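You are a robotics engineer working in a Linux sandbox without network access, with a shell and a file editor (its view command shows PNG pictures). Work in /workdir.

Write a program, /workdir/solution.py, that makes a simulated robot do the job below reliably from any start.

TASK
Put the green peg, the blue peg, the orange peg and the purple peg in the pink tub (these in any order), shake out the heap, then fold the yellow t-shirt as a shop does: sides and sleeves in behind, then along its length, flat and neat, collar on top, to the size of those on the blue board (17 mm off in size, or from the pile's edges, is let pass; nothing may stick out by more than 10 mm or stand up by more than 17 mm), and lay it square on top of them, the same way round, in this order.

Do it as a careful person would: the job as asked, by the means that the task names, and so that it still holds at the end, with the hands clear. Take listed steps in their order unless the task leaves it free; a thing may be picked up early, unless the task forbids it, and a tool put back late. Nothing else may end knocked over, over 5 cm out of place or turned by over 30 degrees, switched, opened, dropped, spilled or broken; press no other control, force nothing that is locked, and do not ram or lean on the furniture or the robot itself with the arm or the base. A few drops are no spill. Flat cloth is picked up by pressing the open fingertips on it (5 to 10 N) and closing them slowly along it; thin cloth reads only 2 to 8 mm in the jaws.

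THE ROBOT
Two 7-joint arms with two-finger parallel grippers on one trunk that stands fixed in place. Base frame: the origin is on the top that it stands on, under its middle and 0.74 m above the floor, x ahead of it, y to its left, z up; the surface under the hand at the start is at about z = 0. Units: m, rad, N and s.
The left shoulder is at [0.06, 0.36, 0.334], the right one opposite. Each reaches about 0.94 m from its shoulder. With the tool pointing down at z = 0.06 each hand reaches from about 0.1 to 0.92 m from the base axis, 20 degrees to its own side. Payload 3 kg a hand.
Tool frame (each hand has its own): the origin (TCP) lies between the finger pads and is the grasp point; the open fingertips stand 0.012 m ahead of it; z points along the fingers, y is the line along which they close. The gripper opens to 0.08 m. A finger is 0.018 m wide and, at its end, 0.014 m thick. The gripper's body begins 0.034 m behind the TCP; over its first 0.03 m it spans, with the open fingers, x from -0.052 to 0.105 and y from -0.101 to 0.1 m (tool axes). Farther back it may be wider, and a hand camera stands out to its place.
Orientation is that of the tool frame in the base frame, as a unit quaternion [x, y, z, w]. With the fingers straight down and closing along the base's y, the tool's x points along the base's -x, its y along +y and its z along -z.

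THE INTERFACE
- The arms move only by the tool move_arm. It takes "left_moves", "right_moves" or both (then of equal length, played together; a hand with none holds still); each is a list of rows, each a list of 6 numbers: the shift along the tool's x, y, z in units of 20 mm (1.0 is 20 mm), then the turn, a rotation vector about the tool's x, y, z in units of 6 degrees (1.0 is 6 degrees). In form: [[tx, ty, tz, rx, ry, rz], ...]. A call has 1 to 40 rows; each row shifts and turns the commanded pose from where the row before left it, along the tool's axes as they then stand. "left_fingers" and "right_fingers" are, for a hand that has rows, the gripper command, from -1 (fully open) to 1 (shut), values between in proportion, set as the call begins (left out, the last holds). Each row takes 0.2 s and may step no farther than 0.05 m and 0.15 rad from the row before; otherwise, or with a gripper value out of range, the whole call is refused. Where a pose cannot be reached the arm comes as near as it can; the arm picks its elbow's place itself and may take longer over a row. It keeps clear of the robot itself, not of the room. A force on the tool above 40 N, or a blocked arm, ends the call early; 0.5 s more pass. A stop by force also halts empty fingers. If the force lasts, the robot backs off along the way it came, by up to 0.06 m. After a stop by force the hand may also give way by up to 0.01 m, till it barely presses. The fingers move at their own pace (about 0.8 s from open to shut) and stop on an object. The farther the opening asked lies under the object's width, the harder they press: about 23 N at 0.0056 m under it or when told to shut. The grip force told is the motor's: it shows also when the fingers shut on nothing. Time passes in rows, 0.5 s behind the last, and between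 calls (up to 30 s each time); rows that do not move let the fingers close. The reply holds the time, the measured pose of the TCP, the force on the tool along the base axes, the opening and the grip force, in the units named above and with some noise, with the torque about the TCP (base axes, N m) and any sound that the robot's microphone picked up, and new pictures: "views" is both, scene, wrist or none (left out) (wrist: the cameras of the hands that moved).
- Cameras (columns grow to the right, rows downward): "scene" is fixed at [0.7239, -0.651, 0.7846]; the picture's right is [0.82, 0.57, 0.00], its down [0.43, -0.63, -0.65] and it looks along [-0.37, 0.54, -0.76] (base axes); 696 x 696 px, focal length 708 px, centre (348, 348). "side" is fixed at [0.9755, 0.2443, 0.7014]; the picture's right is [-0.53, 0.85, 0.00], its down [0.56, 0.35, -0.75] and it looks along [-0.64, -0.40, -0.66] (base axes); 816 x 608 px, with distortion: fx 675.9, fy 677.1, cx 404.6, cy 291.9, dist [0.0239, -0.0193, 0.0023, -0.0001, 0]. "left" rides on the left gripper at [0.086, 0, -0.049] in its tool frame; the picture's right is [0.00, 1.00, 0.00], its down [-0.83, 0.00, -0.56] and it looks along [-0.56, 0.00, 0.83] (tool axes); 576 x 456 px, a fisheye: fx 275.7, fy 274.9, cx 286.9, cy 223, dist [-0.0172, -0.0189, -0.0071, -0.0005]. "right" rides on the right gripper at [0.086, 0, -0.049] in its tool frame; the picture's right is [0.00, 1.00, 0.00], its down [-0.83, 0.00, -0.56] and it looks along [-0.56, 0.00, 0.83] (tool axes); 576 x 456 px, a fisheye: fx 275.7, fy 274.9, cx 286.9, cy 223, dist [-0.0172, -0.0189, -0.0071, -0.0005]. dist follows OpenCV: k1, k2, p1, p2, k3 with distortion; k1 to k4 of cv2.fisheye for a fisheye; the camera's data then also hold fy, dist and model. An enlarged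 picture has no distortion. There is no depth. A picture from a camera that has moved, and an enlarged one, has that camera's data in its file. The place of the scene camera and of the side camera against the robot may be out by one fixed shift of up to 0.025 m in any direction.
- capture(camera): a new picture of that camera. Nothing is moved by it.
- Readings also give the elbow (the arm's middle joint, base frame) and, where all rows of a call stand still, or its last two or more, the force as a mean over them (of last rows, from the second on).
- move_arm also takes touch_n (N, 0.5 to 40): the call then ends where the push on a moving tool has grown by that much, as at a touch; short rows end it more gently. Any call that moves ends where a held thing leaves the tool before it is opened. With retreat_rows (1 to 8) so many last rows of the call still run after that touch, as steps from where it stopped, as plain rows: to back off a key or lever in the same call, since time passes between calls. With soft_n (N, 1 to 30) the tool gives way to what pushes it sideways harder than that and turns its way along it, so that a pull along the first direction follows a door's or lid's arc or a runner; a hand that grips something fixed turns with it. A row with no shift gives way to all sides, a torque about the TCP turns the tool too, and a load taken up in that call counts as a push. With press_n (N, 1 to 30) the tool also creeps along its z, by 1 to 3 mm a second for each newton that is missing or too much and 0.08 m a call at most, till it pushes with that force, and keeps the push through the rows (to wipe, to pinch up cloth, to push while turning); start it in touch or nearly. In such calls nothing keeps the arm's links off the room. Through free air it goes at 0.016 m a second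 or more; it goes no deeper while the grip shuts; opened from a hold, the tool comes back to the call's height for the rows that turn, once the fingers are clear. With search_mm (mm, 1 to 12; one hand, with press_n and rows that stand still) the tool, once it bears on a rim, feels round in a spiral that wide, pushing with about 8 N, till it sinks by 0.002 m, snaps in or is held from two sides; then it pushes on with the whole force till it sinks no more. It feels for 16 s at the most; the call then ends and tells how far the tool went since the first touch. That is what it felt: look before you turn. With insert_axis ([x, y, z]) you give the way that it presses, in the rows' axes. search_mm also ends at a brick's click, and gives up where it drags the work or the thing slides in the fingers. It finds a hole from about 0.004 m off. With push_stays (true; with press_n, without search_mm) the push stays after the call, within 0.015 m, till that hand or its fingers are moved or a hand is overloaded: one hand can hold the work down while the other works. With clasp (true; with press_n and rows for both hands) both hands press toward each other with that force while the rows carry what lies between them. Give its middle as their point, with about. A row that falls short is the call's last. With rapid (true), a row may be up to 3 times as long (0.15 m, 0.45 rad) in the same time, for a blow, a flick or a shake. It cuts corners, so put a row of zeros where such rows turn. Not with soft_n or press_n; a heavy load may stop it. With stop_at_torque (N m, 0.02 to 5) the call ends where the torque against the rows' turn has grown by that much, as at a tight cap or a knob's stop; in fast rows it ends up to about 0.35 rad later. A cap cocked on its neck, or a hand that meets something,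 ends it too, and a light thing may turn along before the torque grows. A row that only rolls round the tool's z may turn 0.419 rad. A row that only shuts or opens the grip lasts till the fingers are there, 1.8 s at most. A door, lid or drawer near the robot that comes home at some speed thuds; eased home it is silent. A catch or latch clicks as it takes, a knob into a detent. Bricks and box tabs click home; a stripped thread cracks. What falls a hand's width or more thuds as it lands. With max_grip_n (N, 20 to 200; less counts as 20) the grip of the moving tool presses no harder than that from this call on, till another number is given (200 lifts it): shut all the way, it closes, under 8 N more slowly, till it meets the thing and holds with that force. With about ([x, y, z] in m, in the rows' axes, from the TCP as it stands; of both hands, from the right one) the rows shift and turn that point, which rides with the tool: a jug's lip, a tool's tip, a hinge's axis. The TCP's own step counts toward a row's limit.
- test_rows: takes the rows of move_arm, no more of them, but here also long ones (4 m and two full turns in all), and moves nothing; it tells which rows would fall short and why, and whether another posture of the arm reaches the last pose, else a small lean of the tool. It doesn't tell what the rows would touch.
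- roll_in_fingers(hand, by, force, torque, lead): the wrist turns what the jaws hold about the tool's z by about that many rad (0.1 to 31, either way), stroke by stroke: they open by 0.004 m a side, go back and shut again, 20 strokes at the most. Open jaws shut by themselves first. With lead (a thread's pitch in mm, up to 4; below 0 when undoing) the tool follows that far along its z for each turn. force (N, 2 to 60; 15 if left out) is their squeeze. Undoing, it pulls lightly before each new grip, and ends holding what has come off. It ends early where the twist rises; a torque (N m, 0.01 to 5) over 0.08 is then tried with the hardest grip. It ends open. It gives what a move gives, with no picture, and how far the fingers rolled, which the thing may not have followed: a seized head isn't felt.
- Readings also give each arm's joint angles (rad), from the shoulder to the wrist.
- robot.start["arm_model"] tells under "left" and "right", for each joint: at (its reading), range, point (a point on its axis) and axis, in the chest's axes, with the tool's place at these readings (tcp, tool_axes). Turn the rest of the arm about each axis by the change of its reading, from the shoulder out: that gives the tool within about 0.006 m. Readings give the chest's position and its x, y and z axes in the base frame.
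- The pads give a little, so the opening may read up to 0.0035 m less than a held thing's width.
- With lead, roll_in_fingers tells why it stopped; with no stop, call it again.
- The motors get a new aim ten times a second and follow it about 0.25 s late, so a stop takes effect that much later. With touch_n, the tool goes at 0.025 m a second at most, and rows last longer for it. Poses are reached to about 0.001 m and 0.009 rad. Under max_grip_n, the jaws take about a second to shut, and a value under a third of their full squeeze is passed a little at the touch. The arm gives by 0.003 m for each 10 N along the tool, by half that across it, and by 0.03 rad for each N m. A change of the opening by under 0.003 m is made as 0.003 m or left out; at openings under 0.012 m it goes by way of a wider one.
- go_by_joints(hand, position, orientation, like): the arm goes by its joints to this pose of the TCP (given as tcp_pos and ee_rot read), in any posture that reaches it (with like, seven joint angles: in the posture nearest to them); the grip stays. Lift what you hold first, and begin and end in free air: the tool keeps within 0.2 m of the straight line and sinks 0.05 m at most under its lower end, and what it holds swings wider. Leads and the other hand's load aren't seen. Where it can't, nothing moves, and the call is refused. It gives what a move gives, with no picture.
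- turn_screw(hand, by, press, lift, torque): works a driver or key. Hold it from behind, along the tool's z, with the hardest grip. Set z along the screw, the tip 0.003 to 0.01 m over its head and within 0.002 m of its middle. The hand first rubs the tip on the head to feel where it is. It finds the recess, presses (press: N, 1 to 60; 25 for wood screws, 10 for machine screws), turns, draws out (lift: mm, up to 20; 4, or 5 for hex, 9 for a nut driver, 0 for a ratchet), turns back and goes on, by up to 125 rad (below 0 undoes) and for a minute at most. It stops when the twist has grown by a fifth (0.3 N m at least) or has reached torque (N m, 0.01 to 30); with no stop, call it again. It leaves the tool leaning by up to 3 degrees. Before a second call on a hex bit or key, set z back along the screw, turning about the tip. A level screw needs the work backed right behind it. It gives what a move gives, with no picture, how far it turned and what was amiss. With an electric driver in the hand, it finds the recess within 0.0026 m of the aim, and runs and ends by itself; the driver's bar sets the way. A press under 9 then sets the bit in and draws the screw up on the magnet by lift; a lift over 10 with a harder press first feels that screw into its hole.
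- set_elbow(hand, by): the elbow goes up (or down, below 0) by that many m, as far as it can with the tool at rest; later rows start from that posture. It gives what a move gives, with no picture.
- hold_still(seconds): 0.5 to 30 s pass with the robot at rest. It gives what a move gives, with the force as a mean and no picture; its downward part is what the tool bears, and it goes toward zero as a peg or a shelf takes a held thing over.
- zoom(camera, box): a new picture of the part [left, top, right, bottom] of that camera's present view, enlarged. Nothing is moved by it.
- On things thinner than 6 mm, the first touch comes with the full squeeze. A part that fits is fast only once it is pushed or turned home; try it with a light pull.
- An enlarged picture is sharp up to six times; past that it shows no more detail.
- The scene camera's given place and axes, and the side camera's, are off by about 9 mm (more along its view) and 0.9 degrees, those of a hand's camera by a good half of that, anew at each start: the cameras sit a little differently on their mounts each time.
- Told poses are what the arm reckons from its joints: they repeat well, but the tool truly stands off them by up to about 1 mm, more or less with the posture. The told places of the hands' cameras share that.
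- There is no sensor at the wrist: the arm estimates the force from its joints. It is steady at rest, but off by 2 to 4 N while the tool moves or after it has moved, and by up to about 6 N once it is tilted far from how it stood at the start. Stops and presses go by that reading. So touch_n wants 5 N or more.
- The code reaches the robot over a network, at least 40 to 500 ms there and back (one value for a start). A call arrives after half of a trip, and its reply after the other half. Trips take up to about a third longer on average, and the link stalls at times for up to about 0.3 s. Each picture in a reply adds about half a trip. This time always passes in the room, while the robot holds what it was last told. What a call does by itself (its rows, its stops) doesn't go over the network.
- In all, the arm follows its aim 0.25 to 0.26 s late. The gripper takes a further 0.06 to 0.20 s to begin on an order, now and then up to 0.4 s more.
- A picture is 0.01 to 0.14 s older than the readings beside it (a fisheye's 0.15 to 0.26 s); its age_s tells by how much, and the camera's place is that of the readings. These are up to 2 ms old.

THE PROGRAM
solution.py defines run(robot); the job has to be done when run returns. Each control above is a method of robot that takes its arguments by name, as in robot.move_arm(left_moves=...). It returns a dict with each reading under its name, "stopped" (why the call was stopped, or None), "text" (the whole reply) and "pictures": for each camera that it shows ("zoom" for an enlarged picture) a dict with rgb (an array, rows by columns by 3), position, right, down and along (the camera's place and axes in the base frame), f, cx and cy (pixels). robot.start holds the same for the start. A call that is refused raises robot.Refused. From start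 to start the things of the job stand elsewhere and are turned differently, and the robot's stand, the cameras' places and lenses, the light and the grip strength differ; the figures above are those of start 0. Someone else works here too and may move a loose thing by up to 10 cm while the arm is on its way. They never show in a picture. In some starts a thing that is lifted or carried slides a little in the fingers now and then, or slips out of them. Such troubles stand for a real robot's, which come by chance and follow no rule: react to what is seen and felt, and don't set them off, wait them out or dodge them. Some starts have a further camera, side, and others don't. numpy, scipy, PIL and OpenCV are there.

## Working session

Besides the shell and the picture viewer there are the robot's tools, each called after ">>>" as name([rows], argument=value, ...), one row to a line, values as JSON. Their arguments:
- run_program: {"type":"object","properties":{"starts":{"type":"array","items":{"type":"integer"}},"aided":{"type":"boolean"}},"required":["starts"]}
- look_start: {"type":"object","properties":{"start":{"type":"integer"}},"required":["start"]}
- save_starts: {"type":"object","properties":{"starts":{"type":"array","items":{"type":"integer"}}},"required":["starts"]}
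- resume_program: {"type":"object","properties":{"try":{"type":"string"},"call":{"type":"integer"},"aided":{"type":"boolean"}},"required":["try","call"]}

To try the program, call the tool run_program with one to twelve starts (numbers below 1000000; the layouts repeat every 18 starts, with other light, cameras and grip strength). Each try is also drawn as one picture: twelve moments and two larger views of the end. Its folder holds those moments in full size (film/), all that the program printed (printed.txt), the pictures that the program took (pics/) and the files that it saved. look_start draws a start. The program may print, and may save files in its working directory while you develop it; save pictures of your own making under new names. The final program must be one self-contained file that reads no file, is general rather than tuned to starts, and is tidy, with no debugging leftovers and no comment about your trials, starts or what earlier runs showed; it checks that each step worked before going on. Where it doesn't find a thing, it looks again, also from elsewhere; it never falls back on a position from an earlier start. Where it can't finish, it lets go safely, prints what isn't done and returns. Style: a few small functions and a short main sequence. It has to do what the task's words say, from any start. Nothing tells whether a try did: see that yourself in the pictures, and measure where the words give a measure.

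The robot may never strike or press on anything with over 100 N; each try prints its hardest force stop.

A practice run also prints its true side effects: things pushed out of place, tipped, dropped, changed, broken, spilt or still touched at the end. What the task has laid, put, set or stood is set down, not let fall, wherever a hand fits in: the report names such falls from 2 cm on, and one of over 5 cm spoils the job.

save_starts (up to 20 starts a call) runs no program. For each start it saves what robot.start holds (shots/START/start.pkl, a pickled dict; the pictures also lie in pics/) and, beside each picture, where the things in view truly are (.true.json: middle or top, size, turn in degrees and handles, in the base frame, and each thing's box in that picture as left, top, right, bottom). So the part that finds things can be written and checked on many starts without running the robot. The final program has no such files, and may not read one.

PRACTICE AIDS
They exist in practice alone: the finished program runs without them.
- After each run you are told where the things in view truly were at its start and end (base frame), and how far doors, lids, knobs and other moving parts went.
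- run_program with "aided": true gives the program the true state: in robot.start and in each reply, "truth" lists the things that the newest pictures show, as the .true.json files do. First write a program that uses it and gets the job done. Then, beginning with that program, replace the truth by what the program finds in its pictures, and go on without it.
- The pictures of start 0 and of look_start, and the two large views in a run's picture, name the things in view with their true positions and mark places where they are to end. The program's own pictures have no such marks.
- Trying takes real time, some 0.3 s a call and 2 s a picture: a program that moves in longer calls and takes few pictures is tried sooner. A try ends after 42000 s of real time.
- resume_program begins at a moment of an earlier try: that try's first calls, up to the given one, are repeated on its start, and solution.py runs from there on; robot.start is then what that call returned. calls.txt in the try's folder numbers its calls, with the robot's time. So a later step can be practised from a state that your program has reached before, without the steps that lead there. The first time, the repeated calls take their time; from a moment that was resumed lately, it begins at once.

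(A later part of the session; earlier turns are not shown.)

View /workdir/dev/v/a.jpg

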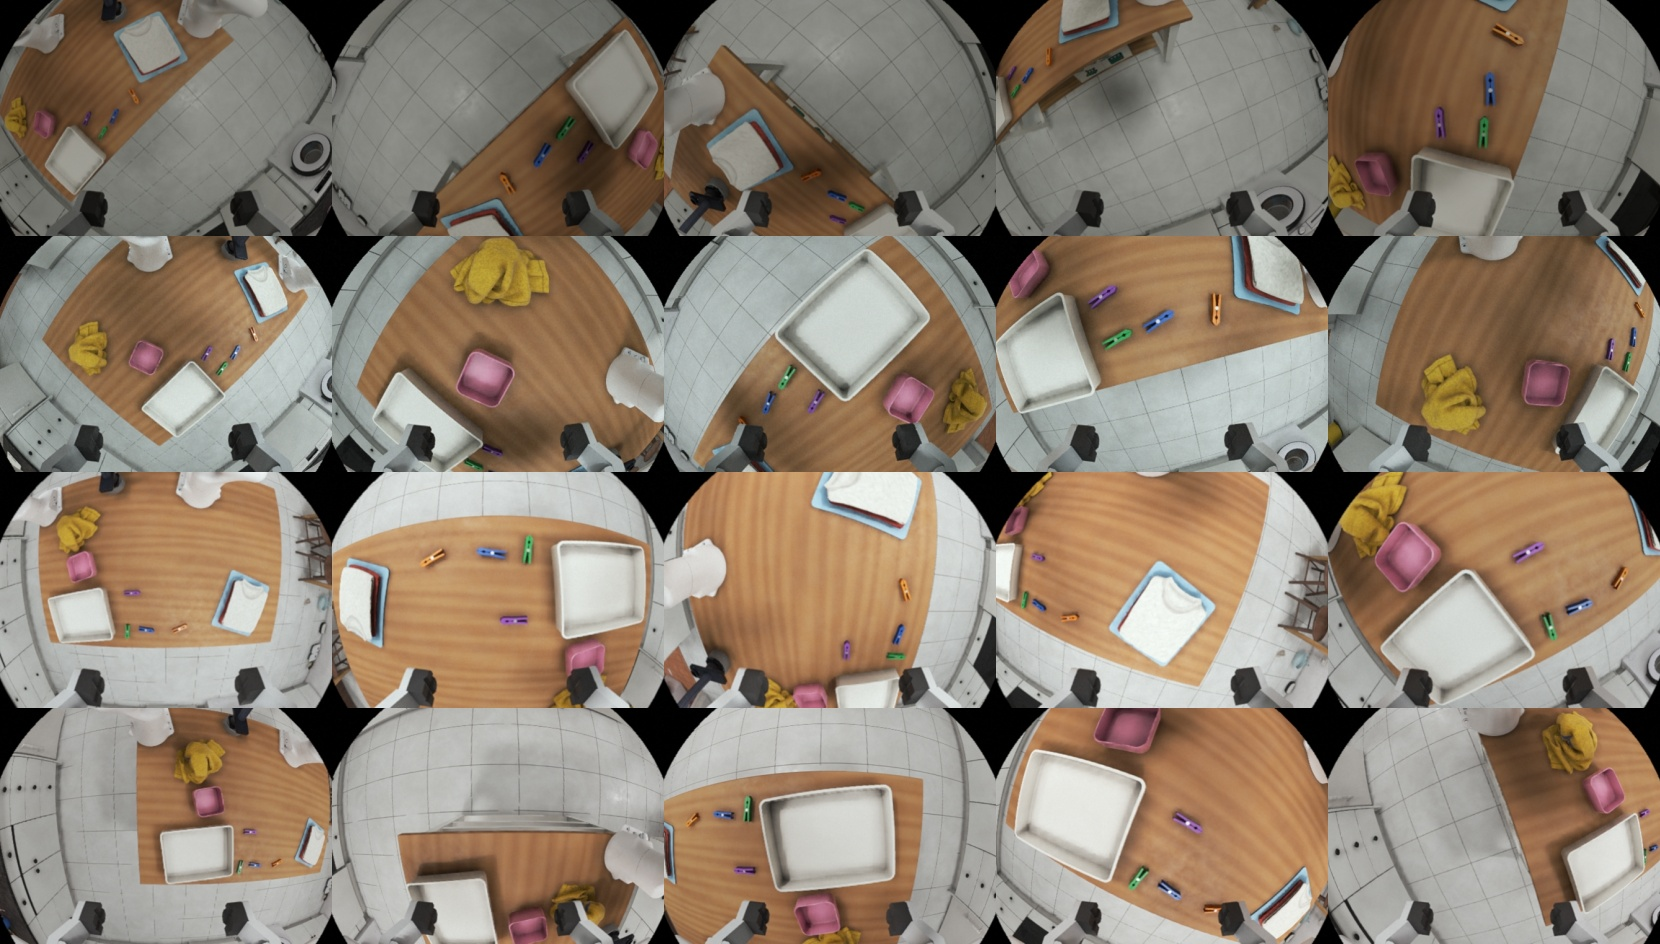

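```bash
cd /workdir; echo; cat src/p1_core.py; ls dev src runs
```

```text
"""Put four pegs in a tub, shake out a t-shirt, fold it and lay it on a pile.

A pose is [x, y, z, yaw, pitch, roll] (m, degrees). With no pitch or roll the fingers point down and close along
yaw + 90, and the hand's camera looks toward yaw; a positive pitch raises the camera's side.
"""
import itertools

import cv2
import numpy as np
from scipy import ndimage
from scipy.optimize import least_squares
from scipy.spatial.transform import Rotation

HANDS = ("left", "right")
SHOULDER = {"left": np.array([0.06, 0.36, 0.334]), "right": np.array([0.06, -0.36, 0.334])}
WRIST_MIDDLE = {"left": -47, "right": 45}  # yaw, from the arm's bearing, in the middle of the last joint's range
PARK = {"left": np.array([0.36, 0.52, 0.32, -45, 0, 0]), "right": np.array([0.36, -0.58, 0.32, 30, 0, 0])}
DOWN = Rotation.from_quat([0, 1, 0, 0])
LENS = np.array([0.086, 0, -0.049])
TRAVEL_Z = 0.15
# Spheres (x, y, z, radius; tool frame) that enclose a gripper and its wrist.
HAND_SPHERES = np.array([[0, y, -0.066, 0.04] for y in (-0.07, -0.025, 0.025, 0.07)]
                        + [[0, 0, z, 0.055] for z in (-0.13, -0.19, -0.25)]
                        + [[0, y, -0.01, 0.025] for y in (-0.025, 0.025)]
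                        + [[0.08, 0, -0.06, 0.035], [-0.028, 0, -0.055, 0.03]])
# Points on the underside of a gripper's body and camera.
UNDERSIDE = np.array([[x, y, -0.034] for x in (-0.022, 0.022) for y in np.linspace(-0.101, 0.101, 11)]
                     + [[x, y, -0.06] for x in (-0.032, 0.032) for y in np.linspace(-0.101, 0.101, 5)]
                     + [[x, y, -0.034] for x in (-0.052, 0.05, 0.08, 0.105) for y in (-0.022, 0.022)])


class Trouble(Exception):
    """A step did not go as planned."""


# ---------------------------------------------------------------- geometry

def heading(degrees):
    return np.stack([np.cos(np.radians(degrees)), np.sin(np.radians(degrees))], -1)


def bearing(vector):
    return np.degrees(np.arctan2(vector[..., 1], vector[..., 0]))


def wrap(degrees):
    return (degrees + 180) % 360 - 180


def norm(vectors):
    return np.linalg.norm(vectors, axis=-1)


def unit(vectors):
    return vectors / (norm(vectors)[..., None] + 1e-12)


def pose_at(xy, z, yaw=0.0, pitch=0.0, roll=0.0):
    return np.array([xy[0], xy[1], z, yaw, pitch, roll], float)


def raised(pose, z):
    return pose_at(pose, z, *pose[3:])


def rotation(poses):
    return Rotation.from_euler("ZYX", poses[..., 3:], degrees=True) * DOWN


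def on_tool(poses, points):
    """Base coordinates of points that ride with the tool, for each pose."""
    return poses[:, None, :3] + np.einsum("nij,kj->nki", rotation(poses).as_matrix(), points)


def wrist_turn(hand, poses):
    """How far the last joint stands from the middle of its range."""
    return poses[..., 3] - bearing(poses[..., :2] - SHOULDER[hand][:2]) - WRIST_MIDDLE[hand]


def unwound(hand, pose):
    """The same pose with its yaw counted within the last joint's range."""
    turn = wrist_turn(hand, pose)
    return pose + [0, 0, 0, wrap(turn) - turn, 0, 0]


def wrists(hand, poses):
    """The wrist's centre, from the shoulder."""
    axis = rotation(poses).as_matrix()[..., 2]
    flange = poses[:, :3] - 0.207 * axis - SHOULDER[hand]
    out = flange * [1, 1, 0]
    return flange - 0.088 * unit(out - axis * np.sum(out * axis, 1, keepdims=True))


def reach_margin(hand, poses):
    """About how many metres the poses lie inside what the arm reaches."""
    stretch = norm(wrists(hand, poses))
    return np.min([stretch - 0.215, 0.69 - stretch, (152 - abs(wrist_turn(hand, poses))) / 500], 0)


def arm_spheres(hand, poses):
    """Centres and radii of spheres round the hand and the forearm, with the elbow up."""
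    wrist = wrists(hand, poses)
    along = np.clip((norm(wrist) ** 2 - 0.047) / (2 * norm(wrist)), -0.32, 0.32)[:, None]
    up = unit([0, 0, 1] - unit(wrist) * unit(wrist)[:, 2:])
    elbow = unit(wrist) * along + up * np.sqrt(0.327 ** 2 - along ** 2)
    forearm = SHOULDER[hand] + wrist[:, None] + np.linspace(0, 1, 5)[:, None] * (elbow - wrist)[:, None]
    return (np.concatenate([on_tool(poses, HAND_SPHERES[:, :3]), forearm], 1),
            np.concatenate([HAND_SPHERES[:, 3], [0.075] * 5]))


def arms_apart(paths):
    """The least distance between the two arms along paths of equal length."""
    (left, left_radii), (right, right_radii) = (arm_spheres(hand, paths[hand]) for hand in HANDS)
    return (norm(left[:, :, None] - right[:, None]) - left_radii[:, None] - right_radii).min()


def interpolate(waypoints, step=0.048, turn=0.145):
    """Rows for each hand from its first waypoint through the others, the hands keeping time."""
    rows = {hand: [] for hand in waypoints}
    for legs in zip(*(zip(way[:-1], way[1:]) for way in waypoints.values())):
        need = max(max(norm(b[:3] - a[:3]) / step, np.radians(np.hypot(*(b - a)[4:]) + abs(b[3] - a[3])) / turn)
                   for a, b in legs)
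        for hand, (a, b) in zip(waypoints, legs):
            rows[hand] += list(np.linspace(a, b, max(1, int(np.ceil(need))) + 1)[1:])
    return {hand: np.array(path) for hand, path in rows.items()}


def swing(hand, start, end):
    """Waypoints through free air: up, round the shoulder, and down."""
    a, b = (np.r_[norm(p[:2] - SHOULDER[hand][:2]), bearing(p[:2] - SHOULDER[hand][:2]), max(p[2], TRAVEL_Z), p[3:]]
            for p in (start, end))
    arc = [pose_at(SHOULDER[hand][:2] + p[0] * heading(p[1]), *p[2:]) for p in np.linspace(a, b, 3)]
    return [start] + arc + [end]


def camera_at(hand, position, yaw, pitch=22):
    """The pose that puts the hand's camera at a position."""
    pose = pose_at(position, position[2], yaw, pitch)
    pose[:3] -= rotation(pose).apply(LENS)
    return unwound(hand, pose)


# ---------------------------------------------------------------- moving

class Arms:
    """The robot's two arms; every move is checked before and after."""

    def __init__(self, robot):
        self.robot, self.state = robot, robot.start

    def pose(self, hand):
        angles = (Rotation.from_quat(self.state[hand + "_ee_rot"]) * DOWN.inv()).as_euler("ZYX", degrees=True)
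        return unwound(hand, np.r_[self.state[hand + "_tcp_pos"], angles])

    def opening(self, hand):
        return self.state[hand + "_finger_gap"]

    def clear(self, paths):
        """Whether the arms stay apart, or at least come no closer than they are."""
        count = len(next(iter(paths.values())))
        now = {hand: self.pose(hand)[None] for hand in HANDS}
        both = {hand: paths.get(hand, now[hand].repeat(count, 0)) for hand in HANDS}
        return arms_apart(both) > min(0.02, arms_apart(now) - 0.003)

    def play(self, paths, opening=None, views="none", **options):
        """Run rows of poses; raise Trouble where the arms don't get there."""
        if not self.clear(paths):
            raise Trouble("the arms would meet")
        count = len(next(iter(paths.values())))
        for first in range(0, count, 40):
            call = dict(options, views=views if first + 40 >= count else "none")
            for hand, path in paths.items():
                poses = np.vstack([self.pose(hand), path[first:first + 40]])
                turns = rotation(poses)
                shifts = turns[:-1].inv().apply(np.diff(poses[:, :3], axis=0)) / 0.02
                call[hand + "_moves"] = np.c_[shifts, (turns[:-1].inv() * turns[1:]).as_rotvec(True) / 6].tolist()
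                if opening is not None:
                    call[hand + "_fingers"] = float(np.clip(1 - opening / 0.04, -1, 1))
            try:
                self.state = self.robot.move_arm(**call)
            except self.robot.Refused as refusal:
                raise Trouble(f"a move was refused: {refusal}")
            miss = max(norm(self.pose(hand)[:3] - path[:first + 40][-1, :3]) for hand, path in paths.items())
            if "touch_n" not in options and (self.state["stopped"] or miss > 0.012):
                raise Trouble(f"a move fell short: {self.state['stopped'] or 'out of reach'}")

    def follow(self, waypoints, step=0.048, **options):
        self.play(interpolate({hand: [self.pose(hand), *way] for hand, way in waypoints.items()}, step), **options)

    def travel(self, goals, **options):
        """Take empty hands through free air, together or else one after the other."""
        ways = {hand: swing(hand, self.pose(hand), goal) for hand, goal in goals.items()}
        for waits in [None, *ways]:
            timed = {hand: way if waits is None else [way[0]] * 4 + way if hand == waits else way + [way[-1]] * 4
                     for hand, way in ways.items()}
            timed = {hand: way + [way[-1]] for hand, way in timed.items()}
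            paths = interpolate(timed)
            if self.clear(paths):
                return self.play(paths, **options)
        if all(goal is PARK[hand] for hand, goal in goals.items()):
            raise Trouble("the arms are in each other's way")
        self.travel(PARK)
        self.follow({hand: swing(hand, self.pose(hand), goal) + [goal] for hand, goal in goals.items()}, **options)
dev:
cal.py
chroma.py
colstat.py
e2.py
e3.py
e4.py
e5.py
e6.py
e7.py
e8.py
fake.py
fk7.py
geo.py
lay.py
lib0.py
lib1.py
maps.py
sheet.py
v

runs:
002_start0
003_start0
004_start18
004_start21
004_start22
004_start23
004_start26
004_start29
004_start31
004_start35
005_start0
005_start18
005_start36
005_start54
005_start72
005_start90
006_start0
006_start18
006_start36
006_start54
006_start72
006_start90
007_start0
007_start18
007_start36
007_start54
007_start72
007_start90
008_start0
009_start36
010_start108
010_start109
010_start110
010_start111
010_start112
010_start113
010_start114
010_start115
010_start116
010_start117
010_start119
010_start120

src:
p1_core.py
```

```bash
cd /workdir; for f in dev/e8.py dev/geo.py dev/lay.py dev/maps.py dev/chroma.py dev/fake.py dev/sheet.py; do echo "#### $f"; cat $f; done
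```

```text
#### dev/e8.py
import pickle,os
VIEWS=[{"left":((0.36,0.22,0.70),0,18),"right":((0.36,-0.30,0.70),0,18)},
       {"left":((0.62,0.12,0.42),-180,20),"right":((0.46,-0.50,0.42),90,18)},
       {"left":((0.44,0.40,0.45),-90,12),"right":((0.66,-0.16,0.42),180,20)},
       {"left":((0.42,0.52,0.5),20,22),"right":((0.46,0.0,0.36),30,15)},
       {"left":((0.46,0.02,0.36),-30,15),"right":((0.33,-0.46,0.45),-20,22)}]
def run(robot):
    arms=Arms(robot); S=[]
    for v in VIEWS:
        arms.travel({h:camera_at(h,*a) for h,a in v.items()},views='wrist'); S.append(arms.state)
    pickle.dump(S,open('survey.pkl','wb'))
#### dev/geo.py
import numpy as np, cv2, json, pickle
def project(pic, P):
    P=np.asarray(P,float); d=P-np.asarray(pic['position'])
    x,y,z=d@np.asarray(pic['right']),d@np.asarray(pic['down']),d@np.asarray(pic['along'])
    m=pic.get('model'); k=pic.get('dist')
    if m=='fisheye':
        r=np.hypot(x,y)+1e-12; t=np.arctan2(r,z); t2=t*t
        s=t*(1+t2*(k[0]+t2*(k[1]+t2*(k[2]+t2*k[3]))))/r
        a,b=x*s,y*s; ok=t<1.15
    else:
        ok=z>0.01; z=np.where(ok,z,1); a,b=x/z,y/z
        if m=='radial':
            r2=a*a+b*b; ok&=r2<1.2; g=1+r2*(k[0]+r2*(k[1]+r2*k[4]))
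            a,b=a*g+2*k[2]*a*b+k[3]*(r2+2*a*a), b*g+k[2]*(r2+2*b*b)+2*k[3]*a*b
    u=pic['cx']+pic['f']*a; v=pic['cy']+pic.get('fy',pic['f'])*b
    return np.where(ok,u,-1e4),np.where(ok,v,-1e4)
def ortho(pic,x0,x1,y0,y1,res,z=0):
    X,Y=np.meshgrid(np.arange(x0,x1,res),np.arange(y0,y1,res),indexing='ij')
    u,v=project(pic,np.dstack([X,Y,np.full_like(X,z)]))
    return cv2.remap(pic['rgb'],u.astype('f4'),v.astype('f4'),cv2.INTER_LINEAR)
def load(path):
    p=json.load(open(path+'.json')); p['rgb']=cv2.imread(path+'.png')[...,::-1].copy(); return p
def grid(im,x0,y0,res,step=0.1):
    im=im.copy()
    for x in np.arange(np.ceil(x0/step)*step,x0+im.shape[0]*res,step):
        r=int((x-x0)/res); cv2.line(im,(0,r),(im.shape[1],r),(255,255,255),1); cv2.putText(im,f'{x:.1f}',(0,r),0,.4,(255,0,0),1)
    for y in np.arange(np.ceil(y0/step)*step,y0+im.shape[1]*res,step):
        c=int((y-y0)/res); cv2.line(im,(c,0),(c,im.shape[0]),(255,255,255),1); cv2.putText(im,f'{y:.1f}',(c,10),0,.4,(255,0,0),1)
    return im
def save(n,im): cv2.imwrite(n,np.ascontiguousarray(im[...,::-1]))
#### dev/lay.py
import json,glob,numpy as np,cv2,pickle
def things(n):
    d={}
    for f in glob.glob(f'/workdir/shots/{n}/pics/*.true.json'):
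        for t in json.load(open(f))['things']: d[t['name']]=t
    for f in glob.glob('/workdir/runs/004_start*/survey.pkl'):
        if int(f.split('start')[1].split('/')[0])%18==n:
            for r in pickle.load(open(f,'rb')):
                for t in r['truth']: d[t['name']]=t
    return d
def rect(t):
    a=np.radians(t['yaw']); e=np.array([np.cos(a),np.sin(a)]); f=np.array([-e[1],e[0]]); c=np.array(t['centre'][:2]); s=t['size']
    return np.array([c+e*s[0]/2*i+f*s[1]/2*j for i,j in((1,1),(1,-1),(-1,-1),(-1,1))])
if __name__=='__main__':
    uv=lambda p:np.array([p[...,0]+p[...,1],p[...,1]-p[...,0]]).T/2**.5
    for n in range(18):
        T=things(n); s=f'{n:2d}'
        if n==5: continue
        for k in('pink tub','washing basin','laundry board'):
            if k not in T: s+=f' | {k[-5:]} ?'; continue
            q=uv(rect(T[k])); two=q[np.argsort(q[:,1])][(slice(0,2) if k[0]=='l' else slice(2,4))]; two=two[np.argsort(two[:,0])]
            s+=f" | {k[-5:]} "+' '.join(f'({a:.3f},{b:.3f})' for a,b in two)
        print(s)
#### dev/maps.py
import sys,pickle,numpy as np,cv2
sys.path.insert(0,'dev'); from geo import *
res=0.0025; outs=[]
for n in (18,21,22,26,23,29):
    S=pickle.load(open(f'runs/004_start{n}/survey.pkl','rb'))
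    r=S[0]; a=np.radians(0 if n==23 else 45)
    U,V=np.meshgrid(np.arange(-0.45,0.8,res),np.arange(-1.0,0.5,res) if n!=23 else np.arange(-0.6,0.9,res),indexing='ij')
    X=U*np.cos(a)-V*np.sin(a); Y=U*np.sin(a)+V*np.cos(a); Pw=np.dstack([X,Y,0*X]); ims=[]
    for h in('left','right'):
        p=r['pictures'][h]; u,v=project(p,Pw); ims.append(cv2.remap(p['rgb'],u.astype('f4'),v.astype('f4'),cv2.INTER_LINEAR))
    im=np.where((Y>-0.04)[...,None],ims[0],ims[1]).copy()
    for sy,c in((0.36,(255,0,0)),(-0.36,(0,0,255))):
        d=np.hypot(X-0.06,Y-sy)
        for rr in(0.28,0.79): im[abs(d-rr)<res*0.6]=c
    im[(abs(U*10-np.round(U*10))<res*5)&(abs(V*10-np.round(V*10))<res*15)]=255
    im[(abs(U*10-np.round(U*10))<res*15)&(abs(V*10-np.round(V*10))<res*5)]=255
    cv2.putText(im,str(n%18),(5,20),0,.7,(255,255,0),2); outs.append(im[:500,:600])
save('dev/v/a.jpg',np.vstack([np.hstack(outs[:3]),np.hstack(outs[3:])]))
#### dev/chroma.py
import sys,pickle,numpy as np,cv2,glob
sys.path.insert(0,'dev'); from geo import *; from lay import things,rect
cols={'green peg':(0,200,0),'blue peg':(0,0,255),'orange peg':(255,128,0),'purple peg':(160,0,255),'pink tub':(255,100,180),'yellow t-shirt':(230,230,0),'laundry board':(0,200,255),'folded white t-shirt':(255,255,255),'washing basin':(128,128,128),'table':(150,90,40)}
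out=[]
for mode in (0,1):
  im=np.zeros((700,700,3),'u1')
  for f in glob.glob('runs/004_start*/survey.pkl'):
    n=int(f.split('start')[1].split('/')[0])%18; T=things(n)
    for r in pickle.load(open(f,'rb')):
      for h in('left','right'):
        p=r['pictures'][h]; L=np.log(cv2.GaussianBlur(p['rgb'].astype('f4'),(0,0),0.7)+8); ab=np.dstack([L[...,0]-L[...,1],L[...,1]-L[...,2]])
        rng=np.random.default_rng(0)
        def samp(P):
            u,v=project(p,P); ok=(u>5)&(u<570)&(v>5)&(v<290); return ab[v[ok].astype(int),u[ok].astype(int)]
        tb=samp(np.c_[rng.uniform(.2,.45,200),rng.uniform(-.25,0.0,200),np.zeros(200)]) if n!=5 else samp(np.c_[rng.uniform(.25,.45,200),rng.uniform(0,.3,200),np.zeros(200)])
        if len(tb)<20: continue
        t0=np.median(tb,0)-[.3,.35] if mode else 0
        for k,c in cols.items():
            if k=='table': s=tb
            elif k not in T: continue
            elif 'peg' in k:
                q=np.array(T[k]['centre']); P=q+np.c_[rng.uniform(-.05,.05,(3000,2)),np.zeros(3000)]; s=samp(P)
                if not len(s): continue
                ref={'g':(-.7,.5),'b':(-.5,-.6),'o':(.8,1),'p':(.45,-.7)}[k[0]]; d=(s-[.3,.35])@(np.array(ref)-[.3,.35]); s=s[np.argsort(-d)[:200:10]]
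            elif k=='laundry board':
                q=rect(T[k]); s=samp(np.c_[q*0.95+q.mean(0)*.05,[.008]*4])
            else: s=samp(np.array(T[k]['centre'])+np.c_[rng.uniform(-.04,.04,(30,2)),np.zeros(30)])
            for a,b in s-t0: cv2.circle(im,(int(350+a*250),int(400-b*250)),1,c,-1)
  for t in np.arange(-1,1.6,.5):
    cv2.line(im,(int(350+t*250),0),(int(350+t*250),700),(60,60,60)); cv2.line(im,(0,int(400-t*250)),(700,int(400-t*250)),(60,60,60))
    cv2.putText(im,str(t),(int(350+t*250),690),0,.4,(255,255,255)); cv2.putText(im,str(t),(0,int(400-t*250)),0,.4,(255,255,255))
  out.append(im)
save('dev/v/a.jpg',np.hstack(out))
#### dev/fake.py
"""dry run: python3 dev/fake.py startnumber  (checks row limits, reach, hand distance; no physics)"""
import sys,os,pickle,runpy,numpy as np
from scipy.spatial.transform import Rotation as Rot
n=int(sys.argv[1]); os.makedirs(f'/tmp/fk_start{n}',exist_ok=True); os.chdir(f'/tmp/fk_start{n}')
import json,glob
M=runpy.run_path('/workdir/solution.py'); 
SH={'left':np.array([0.06,0.36,0.334]),'right':np.array([0.06,-0.36,0.334])}
def reach(h,p,R):
    z=R.apply([0,0,1]); f=p-0.207*z-SH[h]; r=np.array([f[0],f[1],0]); r-=z*(r@z); r/=np.linalg.norm(r)
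    x=R.apply([-1,0,0]); rel=(np.degrees(np.arctan2(x[1],x[0])-np.arctan2(f[1],f[0]))-(-47 if h=='left' else 45)+180)%360-180
    return np.linalg.norm(f-0.088*r),rel
class Robot:
    class Refused(Exception): pass
    def __init__(s):
        s.start=pickle.load(open(f'/workdir/shots/{n%18}/start.pkl','rb')); d={}
        for f in glob.glob(f'/workdir/shots/{n%18}/pics/*.true.json'):
            for t in json.load(open(f))['things']: d[t['name']]=t
        s.start['truth']=list(d.values()); s.r=dict(s.start); s.n=0
    def move_arm(s,**k):
        s.n+=1; r=s.r=dict(s.r); m=3 if k.get('rapid') else 1; tr={}
        L=[len(k[h+'_moves']) for h in SH if h+'_moves' in k]; assert len(set(L))==1 and 1<=L[0]<=40,L
        for h in SH:
            p,R=np.array(r[h+'_tcp_pos']),Rot.from_quat(r[h+'_ee_rot']); tr[h]=[]; bad=None
            for i,row in enumerate(k.get(h+'_moves',[[0]*6]*L[0])):
                t,w=np.array(row[:3])*0.02,np.radians(np.array(row[3:])*6)
                assert np.linalg.norm(t)<=0.05*m and np.linalg.norm(w)<=0.15*m,('step',s.n,h,i,t,w)
                p=p+R.apply(t); R=R*Rot.from_rotvec(w); d,rel=reach(h,p,R); tr[h].append(p)
                if not 0.185<d<0.705 or abs(rel)>158 or np.hypot(*p[:2])<0.16: bad=bad or (i,p.round(3),round(d,3),round(rel))
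            if bad: print('!!REACH',s.n,h,bad)
            r[h+'_tcp_pos']=p.round(4).tolist(); r[h+'_ee_rot']=R.as_quat().tolist()
            if h+'_fingers' in k: assert -1<=k[h+'_fingers']<=1; r[h+'_finger_gap']=max(0.004,0.04*(1-k[h+'_fingers']))
        dm=np.linalg.norm(np.array(tr['left'])-tr['right'],axis=1).min()
        if dm<0.24: print('!!CLOSE',s.n,round(dm,3))
        r['time']+=0.2*L[0]+0.8
        if 'FAKE' in M: M['FAKE'](s)
        return r
    def capture(s,camera): return s.r
    def zoom(s,camera,box): return {'pictures':{'zoom':s.r['pictures'][camera]}}
    def hold_still(s,seconds): return s.r
M['run'](Robot())
#### dev/sheet.py
import sys,cv2,numpy as np,glob,os
# usage: sheet.py out cols height files...
out,cols,H=sys.argv[1],int(sys.argv[2]),int(sys.argv[3]); ims=[]
for f in sys.argv[4:]:
    im=cv2.imread(f)
    if im is None: print('missing',f); continue
    im=cv2.resize(im,(int(im.shape[1]*H/im.shape[0]),H),interpolation=cv2.INTER_AREA)
    p=f.split('/'); lab=(p[-3].split('_')[0]+' ' if len(p)>2 and p[-2] in('pics','film') else (p[-2]+' ' if len(p)>1 else ''))+p[-1][:-4]
    cv2.putText(im,lab,(3,14),0,.45,(0,0,0),3); cv2.putText(im,lab,(3,14),0,.45,(255,255,255),1); ims.append(im)
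rows=[np.hstack(ims[i:i+cols]) for i in range(0,len(ims),cols)]
W=max(r.shape[1] for r in rows)
cv2.imwrite(out,np.vstack([np.pad(r,((0,0),(0,W-r.shape[1]),(0,0))) for r in rows]),[1,90])
```

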